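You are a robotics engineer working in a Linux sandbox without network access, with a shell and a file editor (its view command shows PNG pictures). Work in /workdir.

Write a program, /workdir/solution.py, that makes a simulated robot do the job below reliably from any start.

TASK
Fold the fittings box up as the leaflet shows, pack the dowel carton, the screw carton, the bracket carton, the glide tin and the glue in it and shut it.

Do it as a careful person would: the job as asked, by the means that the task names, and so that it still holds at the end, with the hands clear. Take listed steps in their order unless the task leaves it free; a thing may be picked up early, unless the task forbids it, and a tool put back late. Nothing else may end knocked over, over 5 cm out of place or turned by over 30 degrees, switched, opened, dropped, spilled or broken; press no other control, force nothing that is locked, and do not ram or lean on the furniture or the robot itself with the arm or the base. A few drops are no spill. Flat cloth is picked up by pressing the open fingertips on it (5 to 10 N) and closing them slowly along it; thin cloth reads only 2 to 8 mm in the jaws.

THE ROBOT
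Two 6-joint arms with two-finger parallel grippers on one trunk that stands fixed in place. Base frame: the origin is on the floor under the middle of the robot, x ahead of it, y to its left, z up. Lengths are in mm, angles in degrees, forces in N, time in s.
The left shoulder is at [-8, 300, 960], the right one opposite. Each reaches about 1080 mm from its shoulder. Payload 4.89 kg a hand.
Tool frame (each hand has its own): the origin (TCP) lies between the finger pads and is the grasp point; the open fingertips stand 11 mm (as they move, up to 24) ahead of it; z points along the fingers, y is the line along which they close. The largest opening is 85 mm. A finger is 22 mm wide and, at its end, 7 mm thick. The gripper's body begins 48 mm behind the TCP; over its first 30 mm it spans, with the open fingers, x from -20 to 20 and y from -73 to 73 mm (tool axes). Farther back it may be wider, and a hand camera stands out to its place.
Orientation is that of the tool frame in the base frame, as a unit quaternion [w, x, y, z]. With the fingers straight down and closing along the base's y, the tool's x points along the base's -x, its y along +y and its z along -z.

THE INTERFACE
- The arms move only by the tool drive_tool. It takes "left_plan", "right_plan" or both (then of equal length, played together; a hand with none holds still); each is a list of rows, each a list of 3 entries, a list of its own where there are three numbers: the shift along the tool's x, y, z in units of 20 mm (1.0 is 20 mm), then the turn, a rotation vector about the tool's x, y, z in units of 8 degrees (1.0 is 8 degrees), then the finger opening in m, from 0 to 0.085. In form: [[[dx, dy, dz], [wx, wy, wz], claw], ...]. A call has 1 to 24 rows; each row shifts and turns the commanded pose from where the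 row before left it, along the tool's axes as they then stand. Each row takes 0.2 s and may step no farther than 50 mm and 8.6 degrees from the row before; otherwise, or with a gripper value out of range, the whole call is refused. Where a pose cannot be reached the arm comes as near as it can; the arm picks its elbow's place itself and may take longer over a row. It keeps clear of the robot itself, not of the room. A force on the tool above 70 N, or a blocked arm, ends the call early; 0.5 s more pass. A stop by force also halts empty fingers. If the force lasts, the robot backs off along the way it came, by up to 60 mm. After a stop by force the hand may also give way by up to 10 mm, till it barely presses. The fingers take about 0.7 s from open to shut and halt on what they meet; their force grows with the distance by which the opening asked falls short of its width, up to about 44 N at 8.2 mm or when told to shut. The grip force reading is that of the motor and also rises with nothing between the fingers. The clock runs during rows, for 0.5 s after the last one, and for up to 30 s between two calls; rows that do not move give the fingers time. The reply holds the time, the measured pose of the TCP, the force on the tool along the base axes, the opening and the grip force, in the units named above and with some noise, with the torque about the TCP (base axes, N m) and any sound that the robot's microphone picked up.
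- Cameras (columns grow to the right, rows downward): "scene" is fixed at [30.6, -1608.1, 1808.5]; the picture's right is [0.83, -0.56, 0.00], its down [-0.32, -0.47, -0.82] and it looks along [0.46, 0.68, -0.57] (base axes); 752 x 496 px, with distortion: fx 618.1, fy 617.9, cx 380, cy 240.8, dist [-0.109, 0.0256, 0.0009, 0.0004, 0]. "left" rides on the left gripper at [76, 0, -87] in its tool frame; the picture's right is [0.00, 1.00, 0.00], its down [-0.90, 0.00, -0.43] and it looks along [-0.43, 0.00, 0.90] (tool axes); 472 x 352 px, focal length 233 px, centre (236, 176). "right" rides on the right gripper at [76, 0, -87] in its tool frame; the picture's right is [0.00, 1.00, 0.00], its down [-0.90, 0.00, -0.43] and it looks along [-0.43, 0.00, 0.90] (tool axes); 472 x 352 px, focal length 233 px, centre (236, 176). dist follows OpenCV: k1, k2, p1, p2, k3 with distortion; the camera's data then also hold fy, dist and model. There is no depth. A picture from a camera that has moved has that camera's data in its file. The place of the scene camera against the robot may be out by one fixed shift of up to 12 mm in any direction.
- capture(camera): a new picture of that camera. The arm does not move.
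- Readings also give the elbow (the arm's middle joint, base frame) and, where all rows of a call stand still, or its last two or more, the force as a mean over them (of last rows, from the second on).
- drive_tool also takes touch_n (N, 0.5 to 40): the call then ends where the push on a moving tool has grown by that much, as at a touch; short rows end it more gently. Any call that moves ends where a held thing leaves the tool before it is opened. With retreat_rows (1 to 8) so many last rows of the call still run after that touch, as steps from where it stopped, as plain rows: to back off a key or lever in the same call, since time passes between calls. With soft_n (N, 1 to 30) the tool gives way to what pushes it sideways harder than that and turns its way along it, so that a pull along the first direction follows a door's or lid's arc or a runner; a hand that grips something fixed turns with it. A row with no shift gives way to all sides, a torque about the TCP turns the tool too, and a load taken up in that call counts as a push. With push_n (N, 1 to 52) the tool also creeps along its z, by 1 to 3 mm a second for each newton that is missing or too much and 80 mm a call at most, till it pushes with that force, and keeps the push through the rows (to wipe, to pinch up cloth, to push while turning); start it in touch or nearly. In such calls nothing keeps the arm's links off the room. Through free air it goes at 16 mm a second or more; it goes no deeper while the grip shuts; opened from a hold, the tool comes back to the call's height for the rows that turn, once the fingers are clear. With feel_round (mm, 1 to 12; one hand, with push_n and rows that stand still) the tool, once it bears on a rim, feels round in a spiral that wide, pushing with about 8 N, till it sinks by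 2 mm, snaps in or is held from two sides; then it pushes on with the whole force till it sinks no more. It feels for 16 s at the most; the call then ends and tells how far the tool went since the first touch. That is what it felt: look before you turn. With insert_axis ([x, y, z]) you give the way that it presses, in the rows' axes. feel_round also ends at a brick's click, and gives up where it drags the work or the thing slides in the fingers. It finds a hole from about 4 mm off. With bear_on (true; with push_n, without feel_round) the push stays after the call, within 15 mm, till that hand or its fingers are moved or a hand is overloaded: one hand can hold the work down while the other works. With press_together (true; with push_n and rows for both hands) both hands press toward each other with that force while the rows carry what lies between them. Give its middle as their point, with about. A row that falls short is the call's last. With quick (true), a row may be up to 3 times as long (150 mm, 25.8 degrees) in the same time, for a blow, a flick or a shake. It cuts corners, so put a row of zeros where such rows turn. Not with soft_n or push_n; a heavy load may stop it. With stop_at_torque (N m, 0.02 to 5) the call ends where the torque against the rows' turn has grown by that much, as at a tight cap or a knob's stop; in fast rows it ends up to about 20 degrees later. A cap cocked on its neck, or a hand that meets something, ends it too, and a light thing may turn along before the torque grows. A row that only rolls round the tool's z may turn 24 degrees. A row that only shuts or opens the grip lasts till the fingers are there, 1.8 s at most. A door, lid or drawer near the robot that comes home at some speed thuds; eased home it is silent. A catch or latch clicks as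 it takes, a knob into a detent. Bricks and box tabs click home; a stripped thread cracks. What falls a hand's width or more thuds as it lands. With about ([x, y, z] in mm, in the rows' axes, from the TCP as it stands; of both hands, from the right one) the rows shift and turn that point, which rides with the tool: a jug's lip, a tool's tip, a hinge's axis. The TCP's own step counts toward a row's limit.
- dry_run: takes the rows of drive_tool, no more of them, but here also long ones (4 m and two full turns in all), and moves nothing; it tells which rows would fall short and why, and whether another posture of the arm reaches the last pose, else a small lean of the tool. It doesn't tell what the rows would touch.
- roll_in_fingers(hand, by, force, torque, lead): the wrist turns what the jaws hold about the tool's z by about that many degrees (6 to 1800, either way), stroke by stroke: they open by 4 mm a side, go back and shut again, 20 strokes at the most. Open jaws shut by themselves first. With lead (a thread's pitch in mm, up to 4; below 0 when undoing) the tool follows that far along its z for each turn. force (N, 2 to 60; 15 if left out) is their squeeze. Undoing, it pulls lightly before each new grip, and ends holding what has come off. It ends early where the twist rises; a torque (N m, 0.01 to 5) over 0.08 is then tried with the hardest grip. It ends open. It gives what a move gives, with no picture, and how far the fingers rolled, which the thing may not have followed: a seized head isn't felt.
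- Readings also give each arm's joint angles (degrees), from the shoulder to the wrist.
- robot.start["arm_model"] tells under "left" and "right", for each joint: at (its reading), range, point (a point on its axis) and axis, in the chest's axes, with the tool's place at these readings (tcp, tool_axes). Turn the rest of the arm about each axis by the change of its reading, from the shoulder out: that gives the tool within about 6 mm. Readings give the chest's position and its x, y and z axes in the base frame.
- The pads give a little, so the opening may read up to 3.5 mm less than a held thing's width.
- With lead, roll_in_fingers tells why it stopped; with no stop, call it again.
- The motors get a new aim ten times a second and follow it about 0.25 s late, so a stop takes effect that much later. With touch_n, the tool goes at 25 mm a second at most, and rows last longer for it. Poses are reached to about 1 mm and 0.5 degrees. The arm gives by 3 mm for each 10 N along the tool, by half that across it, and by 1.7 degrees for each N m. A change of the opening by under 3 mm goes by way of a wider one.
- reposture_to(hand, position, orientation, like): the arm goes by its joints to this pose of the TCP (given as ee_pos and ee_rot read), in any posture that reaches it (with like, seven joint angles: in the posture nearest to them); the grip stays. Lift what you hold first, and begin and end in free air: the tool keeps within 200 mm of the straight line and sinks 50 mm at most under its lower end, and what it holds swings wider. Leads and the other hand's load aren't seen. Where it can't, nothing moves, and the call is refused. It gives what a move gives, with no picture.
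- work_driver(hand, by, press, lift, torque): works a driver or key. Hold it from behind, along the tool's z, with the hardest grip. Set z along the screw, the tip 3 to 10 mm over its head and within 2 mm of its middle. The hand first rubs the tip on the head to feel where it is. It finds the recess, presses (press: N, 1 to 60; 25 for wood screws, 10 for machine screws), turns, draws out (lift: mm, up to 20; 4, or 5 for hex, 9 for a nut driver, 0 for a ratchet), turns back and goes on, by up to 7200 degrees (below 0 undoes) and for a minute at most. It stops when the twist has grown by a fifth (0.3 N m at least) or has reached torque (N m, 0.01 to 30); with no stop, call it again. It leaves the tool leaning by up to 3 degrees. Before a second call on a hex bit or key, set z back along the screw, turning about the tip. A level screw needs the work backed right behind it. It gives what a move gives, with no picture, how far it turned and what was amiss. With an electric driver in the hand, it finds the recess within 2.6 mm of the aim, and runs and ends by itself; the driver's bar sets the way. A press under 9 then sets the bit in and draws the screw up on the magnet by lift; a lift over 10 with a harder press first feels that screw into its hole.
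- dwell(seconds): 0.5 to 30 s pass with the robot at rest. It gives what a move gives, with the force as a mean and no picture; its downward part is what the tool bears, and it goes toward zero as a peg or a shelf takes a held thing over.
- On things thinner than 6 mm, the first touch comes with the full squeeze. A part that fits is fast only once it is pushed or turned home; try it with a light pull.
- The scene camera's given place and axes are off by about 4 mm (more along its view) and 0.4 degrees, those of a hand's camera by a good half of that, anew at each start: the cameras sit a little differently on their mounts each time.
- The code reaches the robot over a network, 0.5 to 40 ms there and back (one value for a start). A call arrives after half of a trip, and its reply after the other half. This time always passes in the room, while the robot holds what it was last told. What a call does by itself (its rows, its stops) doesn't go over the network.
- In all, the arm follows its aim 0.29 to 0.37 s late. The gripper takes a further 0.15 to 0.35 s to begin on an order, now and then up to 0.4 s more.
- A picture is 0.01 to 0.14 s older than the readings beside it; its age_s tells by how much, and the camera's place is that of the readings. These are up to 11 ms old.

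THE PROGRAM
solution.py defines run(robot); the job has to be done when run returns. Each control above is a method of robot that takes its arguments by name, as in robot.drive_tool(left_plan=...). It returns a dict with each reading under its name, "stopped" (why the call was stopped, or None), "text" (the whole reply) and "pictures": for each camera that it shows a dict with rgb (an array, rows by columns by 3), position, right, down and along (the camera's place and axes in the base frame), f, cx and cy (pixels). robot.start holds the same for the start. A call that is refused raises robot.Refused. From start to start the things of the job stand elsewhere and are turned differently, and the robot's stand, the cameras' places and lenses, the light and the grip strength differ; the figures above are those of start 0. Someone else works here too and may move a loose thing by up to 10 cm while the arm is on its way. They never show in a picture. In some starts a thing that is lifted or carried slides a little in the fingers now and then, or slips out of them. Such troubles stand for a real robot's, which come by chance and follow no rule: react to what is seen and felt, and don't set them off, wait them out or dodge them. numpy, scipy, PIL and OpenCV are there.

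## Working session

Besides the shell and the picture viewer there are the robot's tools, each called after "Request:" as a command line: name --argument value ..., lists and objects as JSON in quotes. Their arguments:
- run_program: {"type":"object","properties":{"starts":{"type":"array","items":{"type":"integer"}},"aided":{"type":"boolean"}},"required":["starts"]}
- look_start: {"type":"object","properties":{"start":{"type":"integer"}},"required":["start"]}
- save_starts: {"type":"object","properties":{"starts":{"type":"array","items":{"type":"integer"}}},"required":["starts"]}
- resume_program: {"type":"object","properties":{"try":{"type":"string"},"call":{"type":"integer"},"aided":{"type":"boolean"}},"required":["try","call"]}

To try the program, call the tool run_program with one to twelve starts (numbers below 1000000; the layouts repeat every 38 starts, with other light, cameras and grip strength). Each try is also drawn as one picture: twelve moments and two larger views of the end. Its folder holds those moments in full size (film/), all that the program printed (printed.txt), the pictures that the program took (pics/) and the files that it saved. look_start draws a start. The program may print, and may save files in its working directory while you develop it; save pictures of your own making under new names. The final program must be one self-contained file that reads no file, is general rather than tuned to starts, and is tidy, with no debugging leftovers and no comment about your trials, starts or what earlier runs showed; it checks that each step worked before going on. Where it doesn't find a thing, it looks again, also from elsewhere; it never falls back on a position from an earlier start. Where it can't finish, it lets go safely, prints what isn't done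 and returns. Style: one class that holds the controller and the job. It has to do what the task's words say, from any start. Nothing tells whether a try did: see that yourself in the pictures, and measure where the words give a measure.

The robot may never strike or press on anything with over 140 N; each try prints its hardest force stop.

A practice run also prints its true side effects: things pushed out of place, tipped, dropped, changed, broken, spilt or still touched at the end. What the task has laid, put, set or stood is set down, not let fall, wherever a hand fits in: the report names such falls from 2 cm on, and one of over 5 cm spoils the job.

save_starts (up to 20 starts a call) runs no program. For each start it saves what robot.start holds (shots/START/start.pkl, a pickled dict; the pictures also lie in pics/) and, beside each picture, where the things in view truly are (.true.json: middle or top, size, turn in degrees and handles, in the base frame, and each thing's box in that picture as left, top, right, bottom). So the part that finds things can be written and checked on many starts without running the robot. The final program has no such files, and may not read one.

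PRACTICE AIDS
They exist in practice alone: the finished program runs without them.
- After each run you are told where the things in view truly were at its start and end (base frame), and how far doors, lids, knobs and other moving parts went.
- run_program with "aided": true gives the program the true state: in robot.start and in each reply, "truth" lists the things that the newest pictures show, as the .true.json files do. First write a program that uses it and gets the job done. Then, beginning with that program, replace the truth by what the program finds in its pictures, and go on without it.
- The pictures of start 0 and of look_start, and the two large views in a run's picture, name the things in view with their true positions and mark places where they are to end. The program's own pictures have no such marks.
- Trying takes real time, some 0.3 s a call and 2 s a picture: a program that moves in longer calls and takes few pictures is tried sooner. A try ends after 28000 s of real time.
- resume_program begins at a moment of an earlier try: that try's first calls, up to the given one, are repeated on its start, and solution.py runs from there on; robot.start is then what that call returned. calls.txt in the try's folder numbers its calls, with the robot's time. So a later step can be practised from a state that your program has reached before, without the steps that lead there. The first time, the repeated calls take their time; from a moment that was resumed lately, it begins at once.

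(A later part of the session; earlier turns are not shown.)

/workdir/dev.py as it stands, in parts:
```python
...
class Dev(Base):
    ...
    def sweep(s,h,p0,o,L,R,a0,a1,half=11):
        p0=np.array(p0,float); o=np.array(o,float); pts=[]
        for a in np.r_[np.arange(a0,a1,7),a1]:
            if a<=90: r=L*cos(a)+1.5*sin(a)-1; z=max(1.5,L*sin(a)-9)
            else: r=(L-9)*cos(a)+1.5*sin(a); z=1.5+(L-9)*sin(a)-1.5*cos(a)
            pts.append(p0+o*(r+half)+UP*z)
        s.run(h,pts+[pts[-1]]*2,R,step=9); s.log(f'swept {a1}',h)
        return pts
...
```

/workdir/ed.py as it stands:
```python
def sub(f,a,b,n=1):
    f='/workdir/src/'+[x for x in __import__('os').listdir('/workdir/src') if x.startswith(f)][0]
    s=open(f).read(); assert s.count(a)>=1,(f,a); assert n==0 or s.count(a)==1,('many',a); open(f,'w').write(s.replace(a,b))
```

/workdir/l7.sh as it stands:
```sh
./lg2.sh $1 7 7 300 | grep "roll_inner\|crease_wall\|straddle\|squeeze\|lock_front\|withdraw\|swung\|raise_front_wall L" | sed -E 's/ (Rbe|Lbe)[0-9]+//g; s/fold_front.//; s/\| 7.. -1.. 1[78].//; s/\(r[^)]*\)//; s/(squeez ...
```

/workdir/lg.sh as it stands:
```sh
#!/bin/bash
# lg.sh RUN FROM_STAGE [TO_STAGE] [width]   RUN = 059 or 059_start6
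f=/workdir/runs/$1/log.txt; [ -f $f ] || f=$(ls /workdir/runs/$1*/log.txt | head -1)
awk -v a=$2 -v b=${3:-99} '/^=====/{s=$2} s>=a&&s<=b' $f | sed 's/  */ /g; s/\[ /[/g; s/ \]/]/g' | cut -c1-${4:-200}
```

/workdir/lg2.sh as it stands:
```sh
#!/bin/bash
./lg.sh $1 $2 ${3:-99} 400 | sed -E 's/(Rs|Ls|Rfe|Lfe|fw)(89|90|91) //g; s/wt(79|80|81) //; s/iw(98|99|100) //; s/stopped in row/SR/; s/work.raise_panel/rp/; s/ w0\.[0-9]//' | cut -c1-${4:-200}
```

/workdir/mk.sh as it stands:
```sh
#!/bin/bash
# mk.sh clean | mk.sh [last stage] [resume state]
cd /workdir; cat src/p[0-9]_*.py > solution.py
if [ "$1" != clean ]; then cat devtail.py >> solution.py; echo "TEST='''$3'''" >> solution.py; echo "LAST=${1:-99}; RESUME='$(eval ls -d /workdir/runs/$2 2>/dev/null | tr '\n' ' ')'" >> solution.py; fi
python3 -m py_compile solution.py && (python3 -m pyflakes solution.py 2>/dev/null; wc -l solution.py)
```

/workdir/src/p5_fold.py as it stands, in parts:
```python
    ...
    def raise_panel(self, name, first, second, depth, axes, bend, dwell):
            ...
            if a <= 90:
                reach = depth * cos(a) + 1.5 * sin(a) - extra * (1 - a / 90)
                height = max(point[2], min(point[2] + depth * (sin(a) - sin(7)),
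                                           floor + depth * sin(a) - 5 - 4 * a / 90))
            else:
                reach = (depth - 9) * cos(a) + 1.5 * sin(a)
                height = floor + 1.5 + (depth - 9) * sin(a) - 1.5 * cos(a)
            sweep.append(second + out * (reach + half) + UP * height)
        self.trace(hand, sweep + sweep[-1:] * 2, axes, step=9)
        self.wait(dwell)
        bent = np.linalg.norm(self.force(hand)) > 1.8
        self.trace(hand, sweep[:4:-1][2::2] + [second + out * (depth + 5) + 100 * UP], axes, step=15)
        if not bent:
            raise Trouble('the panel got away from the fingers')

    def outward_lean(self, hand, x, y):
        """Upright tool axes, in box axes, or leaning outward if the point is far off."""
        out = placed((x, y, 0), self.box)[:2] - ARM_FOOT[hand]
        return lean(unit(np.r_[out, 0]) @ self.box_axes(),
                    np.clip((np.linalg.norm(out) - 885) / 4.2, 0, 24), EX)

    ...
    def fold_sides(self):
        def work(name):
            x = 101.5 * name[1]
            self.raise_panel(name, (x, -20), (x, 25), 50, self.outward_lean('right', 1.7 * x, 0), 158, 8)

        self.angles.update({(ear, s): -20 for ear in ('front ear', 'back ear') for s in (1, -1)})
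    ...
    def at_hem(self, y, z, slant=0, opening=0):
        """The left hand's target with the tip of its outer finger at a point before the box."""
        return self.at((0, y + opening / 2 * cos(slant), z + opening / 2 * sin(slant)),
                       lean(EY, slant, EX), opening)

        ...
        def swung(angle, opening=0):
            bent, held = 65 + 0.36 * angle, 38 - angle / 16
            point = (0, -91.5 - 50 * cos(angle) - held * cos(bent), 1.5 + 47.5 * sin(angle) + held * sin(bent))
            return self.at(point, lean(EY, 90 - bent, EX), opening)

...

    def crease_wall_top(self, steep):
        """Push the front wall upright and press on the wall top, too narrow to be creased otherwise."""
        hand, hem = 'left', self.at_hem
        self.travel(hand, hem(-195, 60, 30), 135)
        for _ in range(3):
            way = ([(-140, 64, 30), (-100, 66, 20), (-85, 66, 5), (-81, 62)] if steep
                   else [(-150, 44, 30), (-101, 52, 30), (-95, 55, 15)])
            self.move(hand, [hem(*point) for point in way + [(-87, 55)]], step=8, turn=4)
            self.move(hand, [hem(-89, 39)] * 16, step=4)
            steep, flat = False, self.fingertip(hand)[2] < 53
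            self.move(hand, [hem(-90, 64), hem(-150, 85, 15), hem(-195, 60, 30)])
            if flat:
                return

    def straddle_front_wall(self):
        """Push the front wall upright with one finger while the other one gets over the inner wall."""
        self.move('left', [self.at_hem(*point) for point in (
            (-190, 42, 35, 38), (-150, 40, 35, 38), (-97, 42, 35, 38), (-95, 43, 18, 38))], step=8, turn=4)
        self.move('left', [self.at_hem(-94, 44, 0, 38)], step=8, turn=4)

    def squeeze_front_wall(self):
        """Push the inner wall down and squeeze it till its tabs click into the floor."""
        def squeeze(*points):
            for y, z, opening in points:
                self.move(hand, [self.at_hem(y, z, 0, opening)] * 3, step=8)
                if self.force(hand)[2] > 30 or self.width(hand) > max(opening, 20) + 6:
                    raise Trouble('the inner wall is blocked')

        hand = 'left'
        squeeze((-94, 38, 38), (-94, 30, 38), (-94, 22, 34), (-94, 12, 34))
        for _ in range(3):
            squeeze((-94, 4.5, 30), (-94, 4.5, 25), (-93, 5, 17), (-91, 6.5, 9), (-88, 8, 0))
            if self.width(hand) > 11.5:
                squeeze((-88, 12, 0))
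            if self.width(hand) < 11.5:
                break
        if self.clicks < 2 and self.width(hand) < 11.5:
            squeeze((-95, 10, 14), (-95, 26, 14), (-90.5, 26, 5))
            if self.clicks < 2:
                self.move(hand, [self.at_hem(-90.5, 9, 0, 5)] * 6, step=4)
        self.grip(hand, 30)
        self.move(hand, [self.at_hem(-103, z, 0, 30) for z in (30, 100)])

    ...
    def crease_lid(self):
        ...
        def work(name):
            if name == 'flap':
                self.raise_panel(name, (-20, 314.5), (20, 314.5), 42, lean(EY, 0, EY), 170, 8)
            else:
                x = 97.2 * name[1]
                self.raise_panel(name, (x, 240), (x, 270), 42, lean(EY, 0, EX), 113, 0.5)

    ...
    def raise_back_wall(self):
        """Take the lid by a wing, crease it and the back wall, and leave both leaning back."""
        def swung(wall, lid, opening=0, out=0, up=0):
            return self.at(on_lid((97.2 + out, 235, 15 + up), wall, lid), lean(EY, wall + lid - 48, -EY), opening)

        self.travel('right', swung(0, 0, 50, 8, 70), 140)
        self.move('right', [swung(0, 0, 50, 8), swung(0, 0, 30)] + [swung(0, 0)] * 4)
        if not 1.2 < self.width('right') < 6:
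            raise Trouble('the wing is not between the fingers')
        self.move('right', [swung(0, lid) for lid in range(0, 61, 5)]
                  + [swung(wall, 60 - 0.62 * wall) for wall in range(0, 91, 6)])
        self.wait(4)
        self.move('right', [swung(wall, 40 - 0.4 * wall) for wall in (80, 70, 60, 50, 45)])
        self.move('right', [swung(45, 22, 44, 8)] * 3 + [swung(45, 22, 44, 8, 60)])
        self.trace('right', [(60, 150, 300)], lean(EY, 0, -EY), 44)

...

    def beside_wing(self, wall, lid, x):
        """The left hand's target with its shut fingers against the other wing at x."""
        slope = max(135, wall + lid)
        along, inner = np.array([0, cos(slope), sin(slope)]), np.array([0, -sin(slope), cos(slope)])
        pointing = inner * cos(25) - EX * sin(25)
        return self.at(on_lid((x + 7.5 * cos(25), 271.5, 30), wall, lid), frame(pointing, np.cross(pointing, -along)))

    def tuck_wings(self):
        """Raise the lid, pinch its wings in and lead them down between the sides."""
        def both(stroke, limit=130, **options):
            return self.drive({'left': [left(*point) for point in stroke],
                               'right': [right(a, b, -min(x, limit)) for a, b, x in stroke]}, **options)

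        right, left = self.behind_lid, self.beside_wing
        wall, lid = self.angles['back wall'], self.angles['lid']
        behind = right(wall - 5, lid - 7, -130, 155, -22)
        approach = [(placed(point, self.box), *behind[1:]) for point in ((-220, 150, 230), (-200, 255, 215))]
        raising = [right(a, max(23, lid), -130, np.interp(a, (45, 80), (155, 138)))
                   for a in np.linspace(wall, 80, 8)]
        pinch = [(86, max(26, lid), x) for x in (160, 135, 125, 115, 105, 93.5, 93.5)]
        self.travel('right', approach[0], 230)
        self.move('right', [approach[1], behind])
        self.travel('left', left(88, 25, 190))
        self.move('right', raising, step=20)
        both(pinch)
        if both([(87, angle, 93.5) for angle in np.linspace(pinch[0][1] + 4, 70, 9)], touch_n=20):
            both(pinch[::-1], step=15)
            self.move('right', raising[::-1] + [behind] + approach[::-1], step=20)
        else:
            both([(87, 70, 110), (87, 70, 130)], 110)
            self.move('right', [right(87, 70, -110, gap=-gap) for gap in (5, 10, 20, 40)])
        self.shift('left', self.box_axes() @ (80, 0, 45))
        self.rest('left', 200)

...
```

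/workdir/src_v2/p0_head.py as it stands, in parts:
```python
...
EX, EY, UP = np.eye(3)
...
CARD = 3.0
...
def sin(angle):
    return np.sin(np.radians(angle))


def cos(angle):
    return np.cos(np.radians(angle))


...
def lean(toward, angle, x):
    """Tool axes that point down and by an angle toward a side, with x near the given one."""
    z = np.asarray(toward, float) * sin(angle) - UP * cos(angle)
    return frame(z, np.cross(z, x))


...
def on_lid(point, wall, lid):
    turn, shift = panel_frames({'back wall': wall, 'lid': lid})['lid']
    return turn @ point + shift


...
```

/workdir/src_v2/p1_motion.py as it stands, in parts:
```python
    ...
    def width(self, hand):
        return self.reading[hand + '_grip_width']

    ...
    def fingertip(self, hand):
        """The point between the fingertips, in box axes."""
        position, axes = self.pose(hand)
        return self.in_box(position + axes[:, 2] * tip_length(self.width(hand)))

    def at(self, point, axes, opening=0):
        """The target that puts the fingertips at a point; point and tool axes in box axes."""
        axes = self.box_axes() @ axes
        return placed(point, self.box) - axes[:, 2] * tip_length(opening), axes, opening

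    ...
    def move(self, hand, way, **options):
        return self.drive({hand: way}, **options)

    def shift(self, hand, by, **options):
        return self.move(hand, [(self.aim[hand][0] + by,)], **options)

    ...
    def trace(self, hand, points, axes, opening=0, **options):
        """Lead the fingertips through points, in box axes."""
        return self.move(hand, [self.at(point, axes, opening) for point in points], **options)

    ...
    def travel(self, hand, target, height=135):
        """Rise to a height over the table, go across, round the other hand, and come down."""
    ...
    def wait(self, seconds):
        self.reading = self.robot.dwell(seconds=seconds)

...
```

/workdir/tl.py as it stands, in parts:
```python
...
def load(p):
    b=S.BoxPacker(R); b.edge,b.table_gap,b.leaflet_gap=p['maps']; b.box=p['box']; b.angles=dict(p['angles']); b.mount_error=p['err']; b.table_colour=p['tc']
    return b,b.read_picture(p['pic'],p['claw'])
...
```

```bash
cd /workdir; for s in 10 11 16 18 19 21 23; do echo "== $s"; ./l7.sh 066_start$s | grep -v "raise_front\|/go" | head -7 | sed 's/crease_wall_top/cr/; s/straddle_front_wall/str/' | cut -c1-90; done; for s in 13 14 15 20 22; do echo "== $s"; ./l7.sh 066_start$s | grep -v "raise_front\|/go" | grep -B17 -m1 "click" | head -9 | sed 's/crease_wall_top/cr/; s/straddle_front_wall/str/' | cut -c1-90; done
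```

```text
== 10
234 cr [-85.7 60.1] F[-1.6 12.8] Rs86 Rfe104 Lfe96 wt40 iw11 
235 cr [-85.7 52.6] F[-0.1 26.] Rfe95 Lfe96 wt88 iw6 
236 cr [-193.9 56.4] F[0. 0.4] Ls87 fw50 wt48 iw5 
237 str [-74.7 48.3] F[-1.7 4.] w38.2 Lfe92 wt78 iw10 
238 str [-73.4 43.8] F[-4. 4.] w38.8 Lfe92 wt92 iw13 
239 [-73.3 40.] F[-3.7 8.] w39.0 Lfe92 wt96 iw14 
240 [-73.8 33.7] F[-4. 9.9] w39.0 wt98 iw23 
== 11
218 cr [-86.5 60.7] F[-1.4 10.4] Rs85 Rfe110 Lfe102 fw92 wt38 iw10 
219 cr [-86.5 52.7] F[0.2 26.1] Rs88 Rfe95 Lfe95 wt86 iw6 
220 cr [-194. 59.8] F[-0.5 0.1] Rs88 Ls88 Lfe86 fw50 wt46 iw5 
221 str [-76.2 50.1] F[-1.7 3.3] w38.0 wt75 iw9 
222 str [-73.9 46.] F[-2.4 3.6] w39.2 wt89 iw11 
223 [-73.8 41.] F[-1.9 6.6] w39.2 wt96 iw13 
224 [-73.8 35.7] F[-1.7 10.1] w39.8 wt98 iw20 
== 16
210 cr [-85.8 62.] F[-2.7 11.] Rs88 Rfe102 Lfe94 wt35 iw14 
211 cr [-86.7 52.4] F[-0.5 21.3] Lfe93 fw87 wt89 iw8 
212 cr [-195.3 60.5] F[0.2 0.9] Lfe86 fw49 wt48 iw7 
213 str [-75.8 50.9] F[-1.2 2.] w37.8 wt74 iw10 
214 str [-73.8 46.] F[-0.9 2.9] w37.8 wt88 iw13 
215 [-73.6 40.3] F[-0.4 4.7] w39.0 wt95 iw15 
216 [-73.6 33.2] F[0.6 7.] w39.7 wt98 iw24 
== 18
224 cr [-84.6 60.5] F[-1.8 12.7] Rs85 Rfe107 Lfe100 wt42 iw10 
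225 cr [-86.2 51.8] F[-0.4 24.2] Rfe93 Lfe93 fw87 wt95 iw4 
226 cr [-195.4 57.2] F[0.6 -0.2] Ls88 fw49 wt52 iw4 
227 str [-75.8 48.4] F[-0.3 1.8] w38.1 Lfe92 iw7 
228 str [-73.7 44.4] F[-1.3 1.6] w38.1 Lfe92 wt94 iw10 
229 [-73.6 39.7] F[-0.6 5.] w38.6 wt97 iw13 
230 [-73.6 33.] F[0.1 6.9] w39.3 wt98 iw24 
== 19
242 cr [-85.8 61.] F[-1.7 11.1] Rs85 Rfe115 Lfe103 fw92 wt34 iw13 
243 cr [-86.2 53.] F[1. 23.7] Rs88 Rfe95 Lfe95 fw88 wt83 iw9 
244 cr [-194.2 57.6] F[0.2 -0.3] Rs88 Ls88 Lfe86 fw49 wt44 iw7 
245 str [-76. 49.4] F[-2.7 2.2] w38.3 Rs88 Lfe93 wt74 iw12 
246 str [-73.3 45.4] F[-1.1 3.8] w39.8 Lfe93 wt87 iw14 
247 [-73.2 40.4] F[-1.4 6.2] w40.7 Lfe92 wt94 iw16 
248 [-73.1 34.2] F[-2.8 8.1] w41.6 wt98 iw22 
== 21
231 cr [-86.8 61.3] F[-2. 10.6] Rs86 Rfe97 Lfe94 wt36 iw12 
232 cr [-86.3 52.6] F[0.4 22.6] Rs88 Rfe92 Lfe94 fw88 wt84 iw8 
233 cr [-195.3 60.7] F[-0.7 -0.4] Rs88 Ls88 Lfe86 fw50 wt45 iw6 
234 str [-76.9 50.8] F[-1.5 2.9] w37.8 Rs88 wt73 iw10 
235 str [-73.7 46.9] F[-1.4 3.4] w38.4 wt87 iw13 
236 [-73.8 41.6] F[-1.2 5.4] w38.8 wt94 iw14 
237 [-74. 35.6] F[0.4 8.1] w40.0 wt98 iw20 
== 23
221 cr [-85.8 60.7] F[-1.1 12.4] Rs87 Rfe108 Lfe96 wt40 iw10 
222 cr [-86. 51.9] F[-0.2 26.5] Rfe93 Lfe94 fw88 wt93 iw5 
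223 cr [-192.9 58.3] F[-0.5 0.3] Ls88 Lfe87 fw49 wt51 iw4 
224 str [-75.7 48.8] F[-1.8 2.2] w37.7 Lfe92 iw8 
225 str [-73.6 44.7] F[-1.6 3.5] w38.4 Lfe92 wt92 iw10 
226 [-73.4 40.5] F[-2.4 5.] w38.9 Lfe92 wt96 iw12 
227 [-73.2 34.7] F[-2.1 7.1] w39.7 wt98 iw19 
== 13
433 cr [-88.6 55.3] F[-3.7 2.7] Lfe92 wt62 iw27 
434 cr [-87.6 52.2] F[0.3 22.9] Lfe92 wt89 iw27 
435 cr [-196.3 60.2] F[0. -0.7] Ls88 Lfe86 fw56 wt56 iw27 
436 str [-78. 49.] F[-0.8 0.5] w38.2 fw85 wt66 iw29 
437 str [-75.7 44.4] F[-1. 2.3] w38.4 Ls88 fw88 wt75 iw34 
438 [-75.3 38.] F[-0.5 2.1] w38.1 Ls88 Lfe92 fw88 iw36 
439 [-75.4 30.1] F[1.1 2.5] w38.1 fw88 wt88 iw39 
440 [-76.9 21.7] F[2.8 2.] w35.2 fw88 wt93 iw46 
441 [-76. 8.6] F[6. 0.] w35.9 fw88 wt94 iw52 
== 14
369 cr [-194.4 61.4] F[0.2 0.7] Lfe87 fw54 wt57 iw26 
370 str [-75.9 49.8] F[-1.2 0.7] w38.1 fw87 wt63 iw30 
371 str [-73.2 44.8] F[-1.9 1.8] w38.2 wt73 iw35 
372 [-73.1 39.3] F[-0.6 2.1] w38.0 iw37 
373 [-73. 31.4] F[-0.5 2.5] w38.7 wt86 iw40 
374 [-75.4 22.4] F[-1.4 1.1] w35.1 fw88 wt89 iw50 
375 [-74.7 14.7] F[-1. -3.2] w35.0 wt96 iw49 HELD
376 [-76.7 14.1] F[1.5 3.] w34.6 fw88 wt96 iw51 
377 [-78.5 8.2] F[1.7 3.1] w31.1 wt97 iw58 
== 15
272 cr [-90.1 55.7] F[-7.9 2.8] wt55 iw4 
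273 cr [-88.2 52.8] F[-3.7 24.] iw4 
274 cr [-196. 60.5] F[0.2 0.4] Ls88 Rfe87 fw54 wt46 iw4 
275 str [-77.1 49.8] F[-2.3 3.8] w37.8 wt76 iw9 
276 str [-74.1 46.] F[-0.9 4.8] w38.3 wt89 iw12 
277 [-74.4 41.] F[0.3 4.3] w38.3 wt96 iw13 
278 [-73.5 34.9] F[0.1 8.4] w39.3 wt98 iw21 
279 [-75.2 25.4] F[-0.1 5.7] w34.1 wt98 iw36 
280 [-75.1 19.6] F[-0.9 -1.9] w34.5 wt97 iw43 HELD
== 20
425 cr [-87.5 55.4] F[-1.4 3.6] Lfe92 wt61 iw31 
426 cr [-86.5 52.] F[0.5 26.9] wt93 iw31 
427 cr [-193.6 62.2] F[-0.2 -0.6] Ls87 Lfe86 fw57 wt56 iw31 
428 str [-76.1 48.7] F[-1. -1.] w38.1 fw87 wt63 iw32 
429 str [-74.3 44.6] F[-1.7 2.1] w38.1 Lfe92 wt72 iw36 
430 [-73.8 38.6] F[-1.2 2.6] w38.1 Lfe94 wt77 iw39 
431 [-73.8 30.3] F[-1.2 3.2] w38.4 Lfe93 wt84 iw42 
432 [-75.8 22.1] F[-1.1 2.8] w35.5 wt89 iw50 
433 [-75.6 14.6] F[-1.2 0.7] w35.5 wt95 iw49 HELD
== 22
417 cr [-87.2 52.9] F[0.8 20.] Lfe93 wt82 iw6 
418 cr [-196.7 62.2] F[-0.6 0.2] Rs88 Ls87 fw56 wt46 iw6 
419 str [-76.8 51.9] F[-0.8 2.3] w37.9 Rs88 Lfe93 wt71 iw10 
420 str [-74.7 46.4] F[-1.7 3.3] w37.9 Lfe93 wt87 iw13 
421 [-74.8 41.4] F[0.4 3.7] w38.4 Lfe93 wt94 iw15 
422 [-74.3 35.6] F[-0.9 8.3] w39.4 Lfe92 wt98 iw20 
423 [-76.5 27.2] F[-3.1 8.5] w33.7 wt98 iw34 
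424 [-74.7 22.1] F[2.7 2.1] w37.7 wt97 iw38 HELD
425 [-77.4 13.2] F[1.9 4.5] w34.0 wt98 iw49 
```

```bash
cd /workdir; python3 - <<'E'
import re
for s in (20,):
    last=None
    for l in open(f'runs/066_start{s}/log.txt'):
        m=dict(re.findall(r'\b(Rs|Ls|Rbe|Lbe|bw)(-?\d+)',l.split('|')[-1])) if '|' in l else None
        if not m: continue
        n=int(l.split()[0])
        key=(m.get('Rs'),m.get('Ls'),m.get('Lbe'))
        if (140<n<222 or 424<n<560) and key!=last: print(n,l.split()[2][:26],m)
        last=key
E
```

```text
153 work/raise_panel {'Ls': '31'}
154 work/raise_panel {'Ls': '11'}
158 raise_panel/meet_edge {'Ls': '12'}
159 work/raise_panel {'Ls': '144', 'Lbe': '-21'}
160 work/raise_panel {'Ls': '147', 'Lbe': '-28'}
161 work/raise_panel {'Ls': '87', 'Lbe': '-13'}
162 raise_panel/go {'Ls': '87'}
170 work/raise_panel {'Rs': '29', 'Ls': '87'}
171 work/raise_panel {'Rs': '9', 'Ls': '87'}
174 raise_panel/meet_edge {'Rs': '8', 'Ls': '87'}
175 work/raise_panel {'Rs': '152', 'Ls': '87', 'Rbe': '-43'}
176 work/raise_panel {'Rs': '158', 'Ls': '87', 'Rbe': '-68'}
177 work/raise_panel {'Rs': '93', 'Ls': '87', 'Rbe': '-38'}
180 inspect/go {'Rs': '93', 'Ls': '87', 'Rbe': '-38', 'Lbe': '-13'}
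182 make_way/go {'Rbe': '-38'}
183 hold_down/go {'Rs': '93', 'Ls': '87'}
191 fold_panels/bend_ear {'Rs': '91', 'Ls': '87', 'Rbe': '154'}
192 fold_panels/bend_ear {'Rs': '88', 'Ls': '87', 'Rbe': '80'}
193 bend_ear/go {'Rs': '88', 'Ls': '87', 'Lbe': '-13'}
195 fold_panels/bend_ear {'Rs': '88', 'Ls': '87', 'Lbe': '141'}
196 fold_panels/bend_ear {'Rs': '88', 'Ls': '83', 'Lbe': '73'}
210 work/bend_ear {'Rs': '88', 'Ls': '82', 'Rbe': '80', 'Lbe': '73'}
215 work/bend_ear {'Rs': '89', 'Ls': '82', 'Rbe': '80', 'Lbe': '73'}
217 work/bend_ear {'Rs': '86', 'Ls': '82', 'Rbe': '80', 'Lbe': '73'}
425 fold_front/crease_wall_top {'Rs': '90', 'Rbe': '80', 'Lbe': '73'}
427 fold_front/crease_wall_top {'Rs': '90', 'Ls': '87', 'Rbe': '80', 'Lbe': '73'}
428 fold_front/straddle_front_ {'Rs': '90', 'Rbe': '80', 'Lbe': '73'}
445 fold_front/squeeze_front_w {'Rs': '90', 'Ls': '89', 'Rbe': '80', 'Lbe': '73'}
446 fold_front/lift_off {'Rs': '90', 'Rbe': '80', 'Lbe': '73'}
447 make_way/go {'Rs': '90', 'Ls': '89', 'Rbe': '80', 'Lbe': '73'}
450 rest/go {'Rs': '90', 'Ls': '89'}
451 slide_tray/go {'Rs': '90', 'Ls': '89', 'Rbe': '80', 'Lbe': '73'}
518 work/raise_panel {'Rs': '90', 'Ls': '89', 'Rbe': '80', 'Lbe': '72'}
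520 make_way/go {'Rbe': '80'}
521 inspect/go {'Rs': '90', 'Ls': '89', 'Rbe': '80', 'Lbe': '72'}
531 bend_ear/go {'Ls': '89', 'Rbe': '80'}
533 fold_back/bend_ear {'Rs': '90', 'Ls': '89', 'Rbe': '159'}
535 bend_ear/go {'Ls': '89', 'Lbe': '72'}
537 fold_back/bend_ear {'Ls': '89', 'Rbe': '91', 'Lbe': '155'}
538 fold_back/bend_ear {'Rs': '90', 'Ls': '89', 'Lbe': '87'}
539 raise_back_wall/go {'Ls': '89', 'Lbe': '87'}
540 fold_back/raise_back_wall {'Ls': '89'}
545 fold_back/raise_back_wall {'Ls': '89', 'Rbe': '91', 'Lbe': '87'}
546 fold_back/raise_back_wall {'Rs': '90', 'Ls': '89', 'Lbe': '87', 'bw': '34'}
548 make_way/go {'Rbe': '91'}
551 rest/go {'Rs': '90', 'Ls': '89'}
552 slide_tray/go {'Rs': '90', 'Ls': '89', 'Rbe': '91', 'Lbe': '87'}
558 rest/go {'Rs': '90', 'Rbe': '91', 'Lbe': '87', 'bw': '33'}
559 inspect/go {'Ls': '89'}
```

```bash
cd /workdir; python3 - <<'E'
import re,glob
for f in sorted(glob.glob('runs/06[46]_start*/log.txt')):
    st=0; mx={}; at={}; cur={}
    for l in open(f):
        if l.startswith('====='):
            st=int(l.split()[1]); at.setdefault(st,dict(cur)); continue
        if '|' not in l: continue
        m={k:int(v) for k,v in re.findall(r'\b(Rs|Ls|Rbe|Lbe|bw|Rfe|Lfe)(-?\d+)',l.split('|')[-1])}
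        cur.update(m)
        if st==4:
            for k in ('Rs','Ls'): mx[k]=max(mx.get(k,0),m.get(k,0))
        if st==9: mx['bw']=max(mx.get('bw',0),m.get('bw',0))
    print(f[5:-8].ljust(12),mx,*[f"{s}:{at[s].get('Rs')}/{at[s].get('Ls')}" for s in (5,6,7,8,10) if s in at], 'be',at.get(10,{}).get('Rbe'),at.get(10,{}).get('Lbe'),'bw',at.get(10,{}).get('bw'))
E
```

```text
064_start0   {'Rs': 152, 'Ls': 148, 'bw': 37} 5:90/87 6:85/84 7:87/82 8:90/90 10:90/89 be 91 89 bw 37
064_start1   {'Rs': 154, 'Ls': 150, 'bw': 36} 5:91/88 6:86/83 7:87/83 8:90/90 10:90/90 be 91 89 bw 36
064_start12  {'Rs': 154, 'Ls': 148, 'bw': 0} 5:91/87 6:87/85 7:85/83 8:90/90 10:90/90 be 91 88 bw None
064_start17  {'Rs': 155, 'Ls': 152, 'bw': 39} 5:92/90 6:86/84 7:87/84 8:90/90 10:90/90 be 89 89 bw 39
064_start25  {'Rs': 155, 'Ls': 147, 'bw': 37} 5:92/87 6:88/81 7:88/82 8:90/90 10:90/89 be 89 91 bw 37
064_start3   {'Rs': 150, 'Ls': 150, 'bw': 37} 5:89/88 6:86/84 7:86/83 8:90/90 10:90/90 be 91 90 bw 37
064_start34  {'Rs': 153, 'Ls': 152, 'bw': 0} 5:90/89 6:85/85 7:86/84 8:89/89 10:88/88 be 90 90 bw 4
064_start4   {'Rs': 152, 'Ls': 148, 'bw': 0} 5:90/87 6:83/83 7:87/82 8:90/90 10:90/90 be 91 90 bw None
064_start5   {'Rs': 153, 'Ls': 150, 'bw': 0} 5:91/88 6:86/84 7:88/83 8:90/90 10:90/90 be 92 91 bw None
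064_start7   {'Rs': 152, 'Ls': 151, 'bw': 38} 5:90/89 6:86/85 7:88/83 8:88/88 10:85/84 be 92 86 bw 38
064_start8   {'Rs': 152, 'Ls': 150, 'bw': 0} 5:90/88 6:86/84 7:86/84 8:90/90 10:90/90 be 92 90 bw None
064_start9   {'Rs': 151, 'Ls': 147, 'bw': 37} 5:89/87 6:86/82 7:87/82 8:90/90 10:90/90 be 91 89 bw 37
066_start10  {'Rs': 152, 'Ls': 147, 'bw': 39} 5:90/87 6:82/83 7:87/82 8:90/89 10:90/89 be 92 89 bw 39
066_start11  {'Rs': 154, 'Ls': 150, 'bw': 0} 5:91/88 6:87/84 7:85/83 8:90/90 10:90/90 be 92 90 bw None
066_start13  {'Rs': 151, 'Ls': 148, 'bw': 38} 5:89/87 6:81/82 7:86/82 8:90/89 10:90/89 be 92 88 bw 38
066_start14  {'Rs': 153, 'Ls': 151, 'bw': 40} 5:91/89 6:85/84 7:88/84 8:90/90 10:90/90 be 92 89 bw 40
066_start15  {'Rs': 152, 'Ls': 149, 'bw': 0} 5:90/88 6:86/83 7:85/82 8:90/89 10:90/89 be 90 89 bw None
066_start16  {'Rs': 152, 'Ls': 150, 'bw': 0} 5:90/88 6:82/83 7:90/82 8:90/90 10:90/90 be 90 89 bw None
066_start18  {'Rs': 155, 'Ls': 148, 'bw': 0} 5:91/87 6:86/83 7:86/83 8:90/90 10:90/90 be 90 88 bw None
066_start19  {'Rs': 154, 'Ls': 148, 'bw': 37} 5:91/87 6:86/84 7:85/82 8:90/90 10:90/90 be 89 89 bw 37
066_start20  {'Rs': 158, 'Ls': 147, 'bw': 34} 5:93/87 6:88/83 7:86/82 8:90/89 10:90/89 be 91 87 bw 34
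066_start21  {'Rs': 152, 'Ls': 152, 'bw': 0} 5:90/90 6:86/84 7:87/85 8:90/90 10:90/90 be 91 90 bw None
066_start22  {'Rs': 149, 'Ls': 147, 'bw': 40} 5:88/87 6:84/84 7:81/81 8:90/90 10:90/90 be 91 88 bw 40
066_start23  {'Rs': 156, 'Ls': 147, 'bw': 0} 5:92/87 6:84/82 7:88/81 8:90/90 10:90/90 be 92 90 bw None
```

```bash
cd /workdir; ./lg2.sh 066_start19 9 9 260 | grep "raise_back\|measure" | cut -c1-170 | sed -n 2,8p; ./lg2.sh 066_start20 9 9 260 | sed -n 8,16p | cut -c1-200; python3 - <<'E'
import pickle
P=pickle.load(open('runs/066_start20/pics.pkl','rb'))
print([(p['n'],p['who'][0]) for p in P if p['n']>520][:8])
E
cat pm.py
```

```text
354 783s fold_back/raise_back_wall (l[1 1 30]z6.4) R[97.1 235. 14.7] F[1. 0.2 1.9] w3.2 | 749 -69 180 wt82 iw97 flap100 Rw90 
355 789s fold_back/raise_back_wall (l[-2 2 28]z6.4) R[96.2 115.7 139.8] F[3.7 2. -2.4] w2.9 | 750 -69 180 wt82 iw97 lid22 flap100 Rw90 
356 790s fold_back/raise_back_wall (l[-1 2 30]z6.7) R[97.2 72.7 142.9] F[4.5 4. -4.8] w2.9 | 749 -69 180 wt82 iw97 lid13 flap100 Rw90 
357 795s fold_back/raise_back_wall L[-38.6 -30.9 6.7] F[-1.4 -0.3 29.9] R[97.2 72.3 143.] F[3.3 2.8 -5.1] w2.9 | 749 -68 180 wt82 iw97 lid13 flap100 Rw90 
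358 797s fold_back/raise_back_wall (l[-2 1 29]z6.5) R[95.1 148.8 130.2] F[0.1 -3.6 -4.6] w3.2 | 750 -69 181 wt82 iw97 lid21 flap100 Rw90 
359 798s fold_back/raise_back_wall (l[-2 2 29]z6.5) R[103.7 95.3 154.] F[0. 0.5 0.8] w44.2 | 750 -69 180 Lbe89 wt82 iw97 Rw58 
360 800s fold_back/raise_back_wall (l[-2 2 29]z6.5) R[60.7 149.3 302.3] F[-0.2 -0.7 0.4] w44.2 | 750 -69 180 Lbe89 wt82 iw97 bw37 
531 1265s bend_ear/go (l[1 2 28]z6.3) R[81.2 120.8 60.3] F[0.6 -0.2 0.3] | 760 -69 180 Rbe80 wt82 iw97 Rw59 
532 1268s fold_back/bend_ear (l[2 2 30]z6.3) R[81.9 126.1 14.1] F[0.2 -0.9 0.1] | 760 -69 180 Rbe80 wt82 iw97 Rw59 
533 1273s fold_back/bend_ear (l[1 1 29]z6.3) R[75.7 59. 14.9] F[-0.7 -0.1 1.6] | 760 -69 180 Rbe159 wt82 iw97 
534 1276s fold_back/bend_ear (l[1 2 28]z6.3) R[62.8 94.9 86.9] F[-0.1 0.3 -0.2] | 760 -69 180 Rbe91 wt82 iw97 
535 1278s bend_ear/go (l[2 2 29]z6.3) R[-82.3 125.1 64.] F[-0.1 0.4 0.6] | 760 -69 180 Lbe72 wt82 iw97 Lw60 
536 1281s fold_back/bend_ear (l[1 2 29]z6.3) R[-82.3 125.8 13.3] F[0.2 0.3 -0.2] | 760 -69 180 Lbe72 wt82 iw97 Lw60 
537 1287s fold_back/bend_ear (l[2 1 30]z6.3) R[-73.8 58.9 10.9] F[0.2 0.1 0.3] | 760 -69 180 Rbe91 Lbe155 wt82 iw97 
538 1290s fold_back/bend_ear (l[1 1 29]z6.3) R[-60.8 94.5 83.9] F[0.6 0.2 0.5] | 760 -69 180 Lbe87 wt82 iw97 
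539 1294s raise_back_wall/go (l[2 1 30]z6.3) R[102.4 236.9 84.9] F[-1.1 1.1 0.7] w50.6 | 760 -69 180 Lbe87 wt82 iw97 flap103 Rw59 
[(522, 'look_at_tray'), (524, 'fold_panels'), (550, 'fold_back'), (560, 'place_tray'), (563, 'pick'), (565, 'fetch'), (575, 'deliver'), (577, 'deliver')]
import pickle,cv2,numpy as np,sys
ims=[]
for a in sys.argv[1:]:
    run,n=a.split(':')
    for p in pickle.load(open(f'/workdir/runs/{run}/pics.pkl','rb')):
        if p['n']==int(n): ims.append(p['pic']['rgb'][...,::-1])
while len(ims)%3: ims.append(ims[0]*0)
cv2.imwrite('/workdir/v/a.png',np.vstack([np.hstack(ims[i:i+3]) for i in range(0,len(ims),3)]))
```

```bash
cd /workdir; python3 - <<'E'
import pickle,cv2,numpy as np
P={p['n']:p for p in pickle.load(open('runs/066_start20/pics.pkl','rb'))}
ims=[P[n]['pic']['rgb'][...,::-1] for n in (550,560,660)]
cv2.imwrite('v/a.png',cv2.resize(np.hstack([ims[0][60:330,120:360],ims[1][60:330,120:360],ims[2][60:330,120:360]]),None,fx=2.2,fy=2.2,interpolation=cv2.INTER_CUBIC))
for n in (550,560,660):
    for k,t in P[n]['truth'].items():
        if 'back ear' in k or 'side' in k or 'back wall' in k: print(n,k,t['centre'],t.get('now'))
E
```

```text
Traceback (most recent call last):
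  File "<stdin>", line 7, in <module>
KeyError: 'centre'
```

View /workdir/v/a.png

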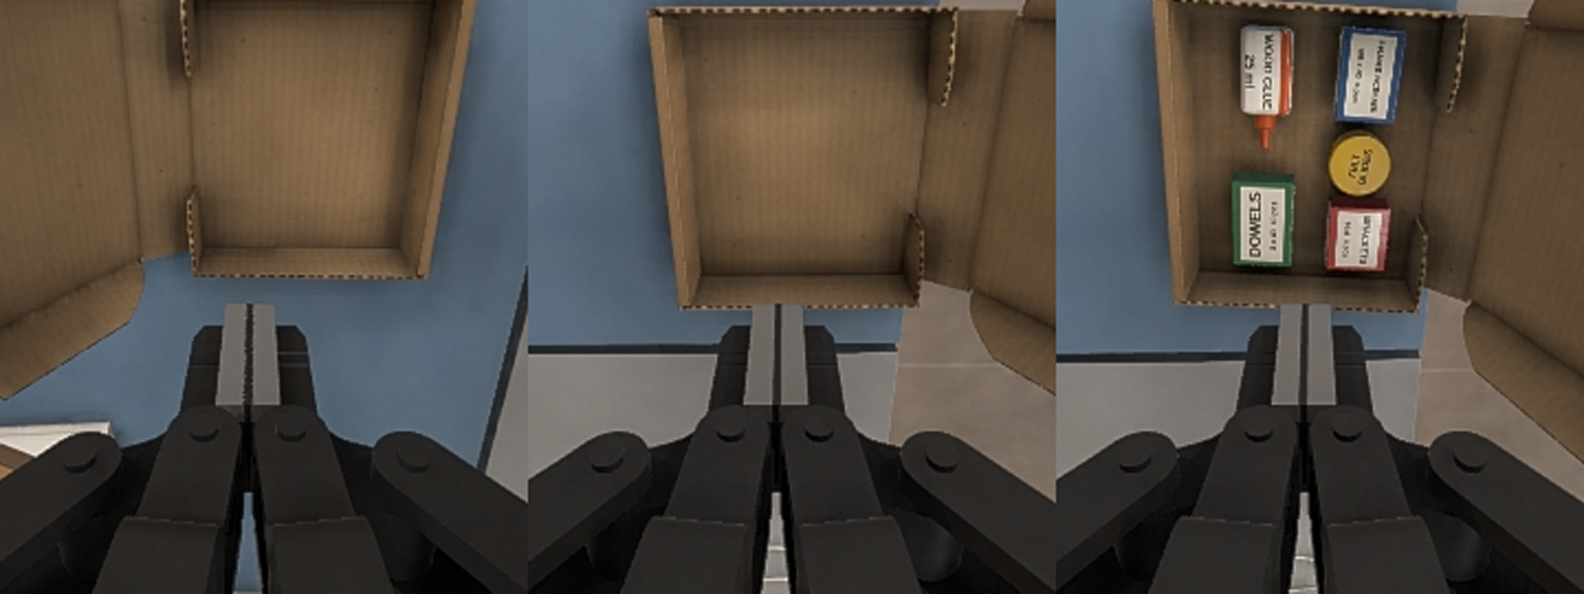

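```bash
cd /workdir; for r in runs/06[46]_start*; do r=${r#runs/}; echo -n "$r "; ./lg.sh $r 9 9 300 | grep "raise_back_wall L" | head -1 | sed -E 's/.* R\[/R[/; s/ w[0-9.]+ \|.* (lid[-0-9]+).*/ \1/' | tr '\n' ' '; ./lg.sh $r 12 12 300 | grep "tuck_wings" | sed -n '4,6p' | sed -E 's/.*\| //' | grep -oE "(Lbe|Rbe|bw|lid)[0-9]+" | tr '\n' ' '; echo; done; ./lg2.sh 066_start20 12 12 260 | grep "TOUCH" | sed -E 's/.*\| //' | head -5
```

```text
064_start0 R[98.9 70.9 145.2] F[1.8 3.1 -9.1] lid6 Rbe91 Lbe89 bw72 lid34 Rbe91 Lbe89 bw78 lid36 lid68 
064_start1 R[97.2 70.7 143.2] F[3.2 2.2 -3.7] lid16 Rbe91 Lbe88 bw70 lid38 Rbe91 Lbe89 bw74 lid42 lid70 
064_start12 R[97.2 74.2 145.7] F[0.5 3.8 2.8] lid12 Rbe91 Lbe88 bw68 lid40 Rbe91 Lbe88 bw73 lid44 lid73 
064_start17 R[99.1 72.7 143.6] F[3.4 3.8 -5.9] lid3 Rbe89 Lbe89 bw77 lid29 Rbe89 Lbe89 bw81 lid32 lid67 
064_start25 R[95.7 75.1 145.1] F[2.9 3.7 -6.3] lid9 Rbe89 Lbe91 bw71 lid36 Rbe89 Lbe91 bw76 lid39 lid72 
064_start3 R[96.8 73. 142.8] F[2.8 4. 1.2] lid14 Rbe91 Lbe90 bw70 lid38 Rbe91 Lbe90 bw74 lid42 lid73 
064_start34 R[99.2 70.3 143.] F[1.7 2.4 -0.8] lid12 Rbe90 Lbe89 bw70 lid37 Rbe90 Lbe89 bw75 lid40 lid74 
064_start4 R[97.5 71.8 143.9] F[2.2 3.3 -1.2] lid8 Rbe90 Lbe90 bw71 lid36 Rbe90 Lbe89 bw76 lid39 Rbe90 Lbe89 lid48 
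064_start5 R[97.5 72.8 143.4] F[4.7 3.5 -3.] lid6 Rbe92 Lbe90 bw74 lid34 Rbe91 Lbe90 bw79 lid36 lid69 
064_start7 R[97.1 75.9 145.8] F[4.1 3.6 -3.9] lid5 
064_start8 R[97. 71.5 141.8] F[3.1 2.9 -5.6] lid7 Rbe92 Lbe90 bw73 lid33 Rbe92 Lbe90 bw79 lid35 lid68 
064_start9 R[96. 70.2 148.2] F[2.8 2.8 -8.8] lid3 Rbe90 Lbe89 bw76 lid29 Rbe90 Lbe89 bw82 lid32 lid67 
066_start10 R[96.4 72.9 144.5] F[3.6 4.6 -4.3] lid7 Rbe91 Lbe89 bw73 lid35 Rbe91 Lbe89 bw77 lid39 lid70 
066_start11 R[96.2 72.1 143.6] F[4.5 3.6 -1.8] lid6 Rbe92 Lbe90 bw73 lid34 Rbe92 Lbe90 bw78 lid38 lid70 
066_start13 R[97.7 72.8 144.2] F[1.6 3.2 -2.2] lid11 Rbe92 Lbe88 bw71 lid36 Rbe92 Lbe89 bw76 lid38 lid74 
066_start14 R[97.2 69.2 142.8] F[3.2 3.7 -7.3] lid3 Rbe92 Lbe89 bw75 lid30 Rbe92 Lbe89 bw81 lid33 lid68 
066_start15 R[97.5 73.4 144.2] F[3.4 3.4 0.7] lid7 Rbe90 Lbe89 bw72 lid35 Rbe90 Lbe89 bw77 lid38 lid70 
066_start16 R[96.6 71. 142.5] F[2.8 3.1 -3.8] lid9 Rbe90 Lbe89 bw72 lid36 Rbe90 Lbe89 bw76 lid39 lid71 
066_start18 R[95.8 74. 145.2] F[3. 3.4 3.] lid10 Rbe90 Lbe88 bw68 lid39 Rbe90 Lbe88 bw73 lid42 Rbe90 Lbe89 bw75 lid42 
066_start19 R[97.2 72.3 143.] F[3.3 2.8 -5.1] lid13 Rbe89 Lbe88 bw70 lid38 Rbe89 Lbe89 bw75 lid41 lid72 
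066_start20 R[99. 73. 144.8] F[-0.4 3.9 4.] lid19 Rbe91 Lbe88 bw66 lid42 Rbe90 Lbe88 bw70 lid45 Rbe90 lid57 
066_start21 R[96.7 71.7 144.1] F[3.6 3. -2.7] lid5 Rbe91 Lbe90 bw73 lid34 Rbe91 Lbe89 bw78 lid36 lid70 
066_start22 R[99.9 70.7 143.4] F[2.4 2.6 -5.] lid4 Rbe89 Lbe89 bw75 lid31 Rbe89 Lbe89 bw81 lid33 lid68 
066_start23 R[96.8 72.6 142.4] F[2.6 1.8 -5.9] lid16 Rbe91 Lbe90 bw69 lid39 Rbe91 Lbe90 bw74 lid42 lid73 
752 -48 91 Ls92 Rbe90 wt83 lid57 flap103 Rw94 Lw103 TOUCH
762 -52 89 Rs92 Ls92 wt83 lid59 flap103 Rw95 Lw99 TOUCH
758 -38 92 Rs92 Ls92 Rbe96 wt83 lid57 flap103 Rw95 Lw101 TOUCH
762 -43 93 Rs92 Ls92 Rbe94 wt83 lid58 flap103 Rw96 Lw97 TOUCH
756 -41 92 Rs92 Ls92 Rbe95 Lbe89 lid57 flap103 Rw94 Lw102 TOUCH
```

```bash
cd /workdir; for r in 066_start22 066_start20 066_start21 066_start13 064_start17; do ./lg.sh $r 4 4 300 | grep -E "raise_panel L|meet_edge" | sed -E 's/^[0-9]+ [0-9]+s //; s/\(l[^)]*\)//; s/.* R\[/R[/; s/ w0.[0-9]//; s/ (Rbe|Lbe|Rfe|Lfe)[-0-9]+//g' | grep -B1 -E "s1[45][0-9]" | grep -v "^--" | cut -c1-80; echo; done
```

```text
R[-161.5 25.2 3.7] F[-6.6 0.9 0.4] | 761 -167 179 Ls14 
R[-77.2 26.4 26.2] F[-7.3 0.8 6.5] | 761 -167 179 Ls147 
R[161.6 24.8 -0.4] F[7.7 2.3 2.] | 762 -167 179 Rs7 Ls87 
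R[78. 23.7 22.9] F[4. -1.7 9.2] | 762 -167 179 Rs149 Ls87 

R[-162.3 23. 5.1] F[-9.7 -2.8 1.6] | 772 -165 182 Ls12 
R[-77.9 27.1 26.4] F[-2.4 -2.6 11.5] | 772 -165 182 Ls147 
R[161.3 25.8 3.] F[6.2 -0.2 1.9] | 773 -165 182 Rs8 Ls87 
R[74.3 23.6 17.5] F[5.2 -1.2 7.] | 773 -165 182 Rs158 Ls87 

R[-161.6 24.5 3.8] F[-9.3 0.4 1.4] | 758 -163 179 Ls12 
R[-76.7 24.8 21.7] F[-6.8 0.5 6.5] | 757 -163 178 Ls152 
R[161.2 25.1 1.5] F[7.6 2.1 2.1] | 758 -163 179 Rs9 Ls90 
R[75.9 24. 20.9] F[4.5 0.8 6.5] | 759 -163 179 Rs152 Ls90 

R[-162. 25.5 3.1] F[-6.4 -1.2 0.7] | 765 -176 181 Ls11 
R[-77. 25.4 25.9] F[-1.6 1.4 10.4] | 765 -176 181 Ls148 
R[161.4 25.2 1.7] F[8.7 2.2 0.9] | 766 -176 181 Rs8 Ls87 
R[75.9 24.1 22.4] F[6.2 0.2 6.9] | 766 -176 181 Rs151 Ls87 

R[-161.7 26.3 1.2] F[-6.2 0.2 0.8] | 763 -175 179 Ls10 
R[-75.5 23.9 22.7] F[-6.1 1.5 6.] | 763 -175 179 Ls152 
R[162. 26.1 1.6] F[8.7 3.2 1.1] | 764 -175 179 Rs8 Ls90 
R[75.6 24.5 19.5] F[5.7 0.1 6.9] | 765 -175 179 Rs155 Ls90 
```

```bash
cd /workdir; python3 - <<'E'
from ed import sub
sub('p5',"""        self.trace(hand, sweep + sweep[-1:] * 2, axes, step=9)
        self.wait(dwell)
""","""        self.trace(hand, sweep + sweep[-1:] * 2, axes, step=9)
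        if bend > 140:
            tip = self.fingertip(hand)
            wanted = CARD - (half - (tip - second) @ out) * sin(bend) / cos(bend)
            self.shift(hand, UP * np.clip(wanted - tip[2], -9, 2))
        self.wait(dwell)
""")
sub('p5',"self.outward_lean('right', 1.7 * x, 0), 158, 8)","self.outward_lean('right', 1.7 * x, 0),\n                             157.5 - name[1], 8)")
sub('p5',"42, lean(EY, 0, EY), 170, 8)","42, lean(EY, 0, EY), 169, 8)")
sub('p5',"""        self.travel(hand, hem(-195, 60, 30), 135)
        for _ in range(3):
            way = ([(-140, 64, 30), (-100, 66, 20), (-85, 66, 5), (-81, 62)] if steep
                   else [(-150, 44, 30), (-101, 52, 30), (-95, 55, 15)])
            self.move(hand, [hem(*point) for point in way + [(-87, 55)]], step=8, turn=4)
            self.move(hand, [hem(-89, 39)] * 16, step=4)
            steep, flat = False, self.fingertip(hand)[2] < 53
""","""        way = ([(-140, 64, 30), (-100, 66, 20), (-85, 66, 5), (-81, 62), (-83, 55)] if steep
               else [(-150, 44, 30), (-101, 53, 30), (-95, 57, 15), (-86, 57)])
        self.travel(hand, hem(-195, 60, 30), 135)
        for _ in range(2):
            self.move(hand, [hem(*point) for point in way], step=8, turn=4)
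            self.move(hand, [hem(way[-1][0] - 1, 35)] * 16, step=4)
            flat = self.fingertip(hand)[2] < 53
""")
sub('p5',"self.width(hand) > max(opening, 20) + 6:","self.width(hand) > max(opening, 20) + 9:")
sub('p5',"(-97, 42, 35, 38), (-95, 43, 18, 38))]","(-98, 42, 35, 38), (-97, 43, 18, 38))]")
sub('p5',"self.at_hem(-94, 44, 0, 38)]","self.at_hem(-96, 44, 0, 38)]")
sub('p5',"squeeze((-94, 38, 38), (-94, 30, 38), (-94, 22, 34),","squeeze((-96, 38, 38), (-95, 30, 38), (-94, 22, 34),")
# back wall: pull a little, so that the lid straightens and the wall comes upright
sub('p5',"""        def swung(wall, lid, opening=0, out=0, up=0):
            return self.at(on_lid((97.2 + out, 235, 15 + up), wall, lid), lean(EY, wall + lid - 48, -EY), opening)
""","""        def swung(wall, lid, opening=0, out=0, up=0):
            pull = max(0, wall - 55) / 10
            return self.at(on_lid((97.2 + out, 235 + pull, 15 + up), wall, lid),
                           lean(EY, wall + lid - 48, -EY), opening)
""")
sub('p5',"[swung(wall, 60 - 0.62 * wall) for wall in range(0, 91, 6)])","[swung(wall, 60 - 0.62 * wall) for wall in range(3, 94, 6)])")
# tuck: slide outward along the wings at first
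sub('p5',"def beside_wing(self, wall, lid, x):","def beside_wing(self, wall, lid, x, up=135):")
sub('p5',"(x + 7.5 * cos(25), 271.5, 30)","(x + 7.5 * cos(25), 137.5 + up, 30)")
sub('p5',"[right(a, b, -min(x, limit)) for a, b, x in stroke]}","[right(a, b, -min(x, limit), up) for a, b, x, up in stroke]}")
sub('p5',"np.interp(a, (45, 80), (155, 138))","np.interp(a, (45, 80), (155, 130))")
sub('p5',"pinch = [(86, max(26, lid), x) for x in","pinch = [(86, max(26, lid), x, 126) for x in")
sub('p5',"""        self.travel('right', approach[0], 230)""","""        lower = [(87, angle, 93.5, np.interp(angle, (28, 45), (126, 136)))
                 for angle in np.linspace(pinch[0][1] + 4, 70, 9)]
        self.travel('right', approach[0], 230)""")
sub('p5',"if both([(87, angle, 93.5) for angle in np.linspace(pinch[0][1] + 4, 70, 9)], touch_n=20):","if both(lower, touch_n=20):")
sub('p5',"both([(87, 70, 110), (87, 70, 130)], 110)","both([(87, 70, x, 136) for x in (110, 130)], 110)")
E
for r in 066_start22 066_start20 066_start21; do ./lg.sh $r 8 8 300 | grep -E "raise_panel L" | head -1 | sed -E 's/.* R\[/R[/' | cut -c1-120; done; ./mk.sh 99
```

```text
R[19.6 293.7 9.4] F[-1. 0.3 2.3] w0.1 | 745 -71 180 Rs90 Ls90 Rbe83 Lbe72 flap167 
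R[18.6 293.5 6.8] F[-0.1 1.4 2.5] w0.0 | 760 -71 180 Rs90 Ls89 Rbe80 Lbe73 flap172 
R[19.4 293. 8.6] F[-1.6 1.5 2.2] w0.0 | 760 -70 180 Rs90 Ls90 Rbe84 Lbe73 flap169 
1828 solution.py
```

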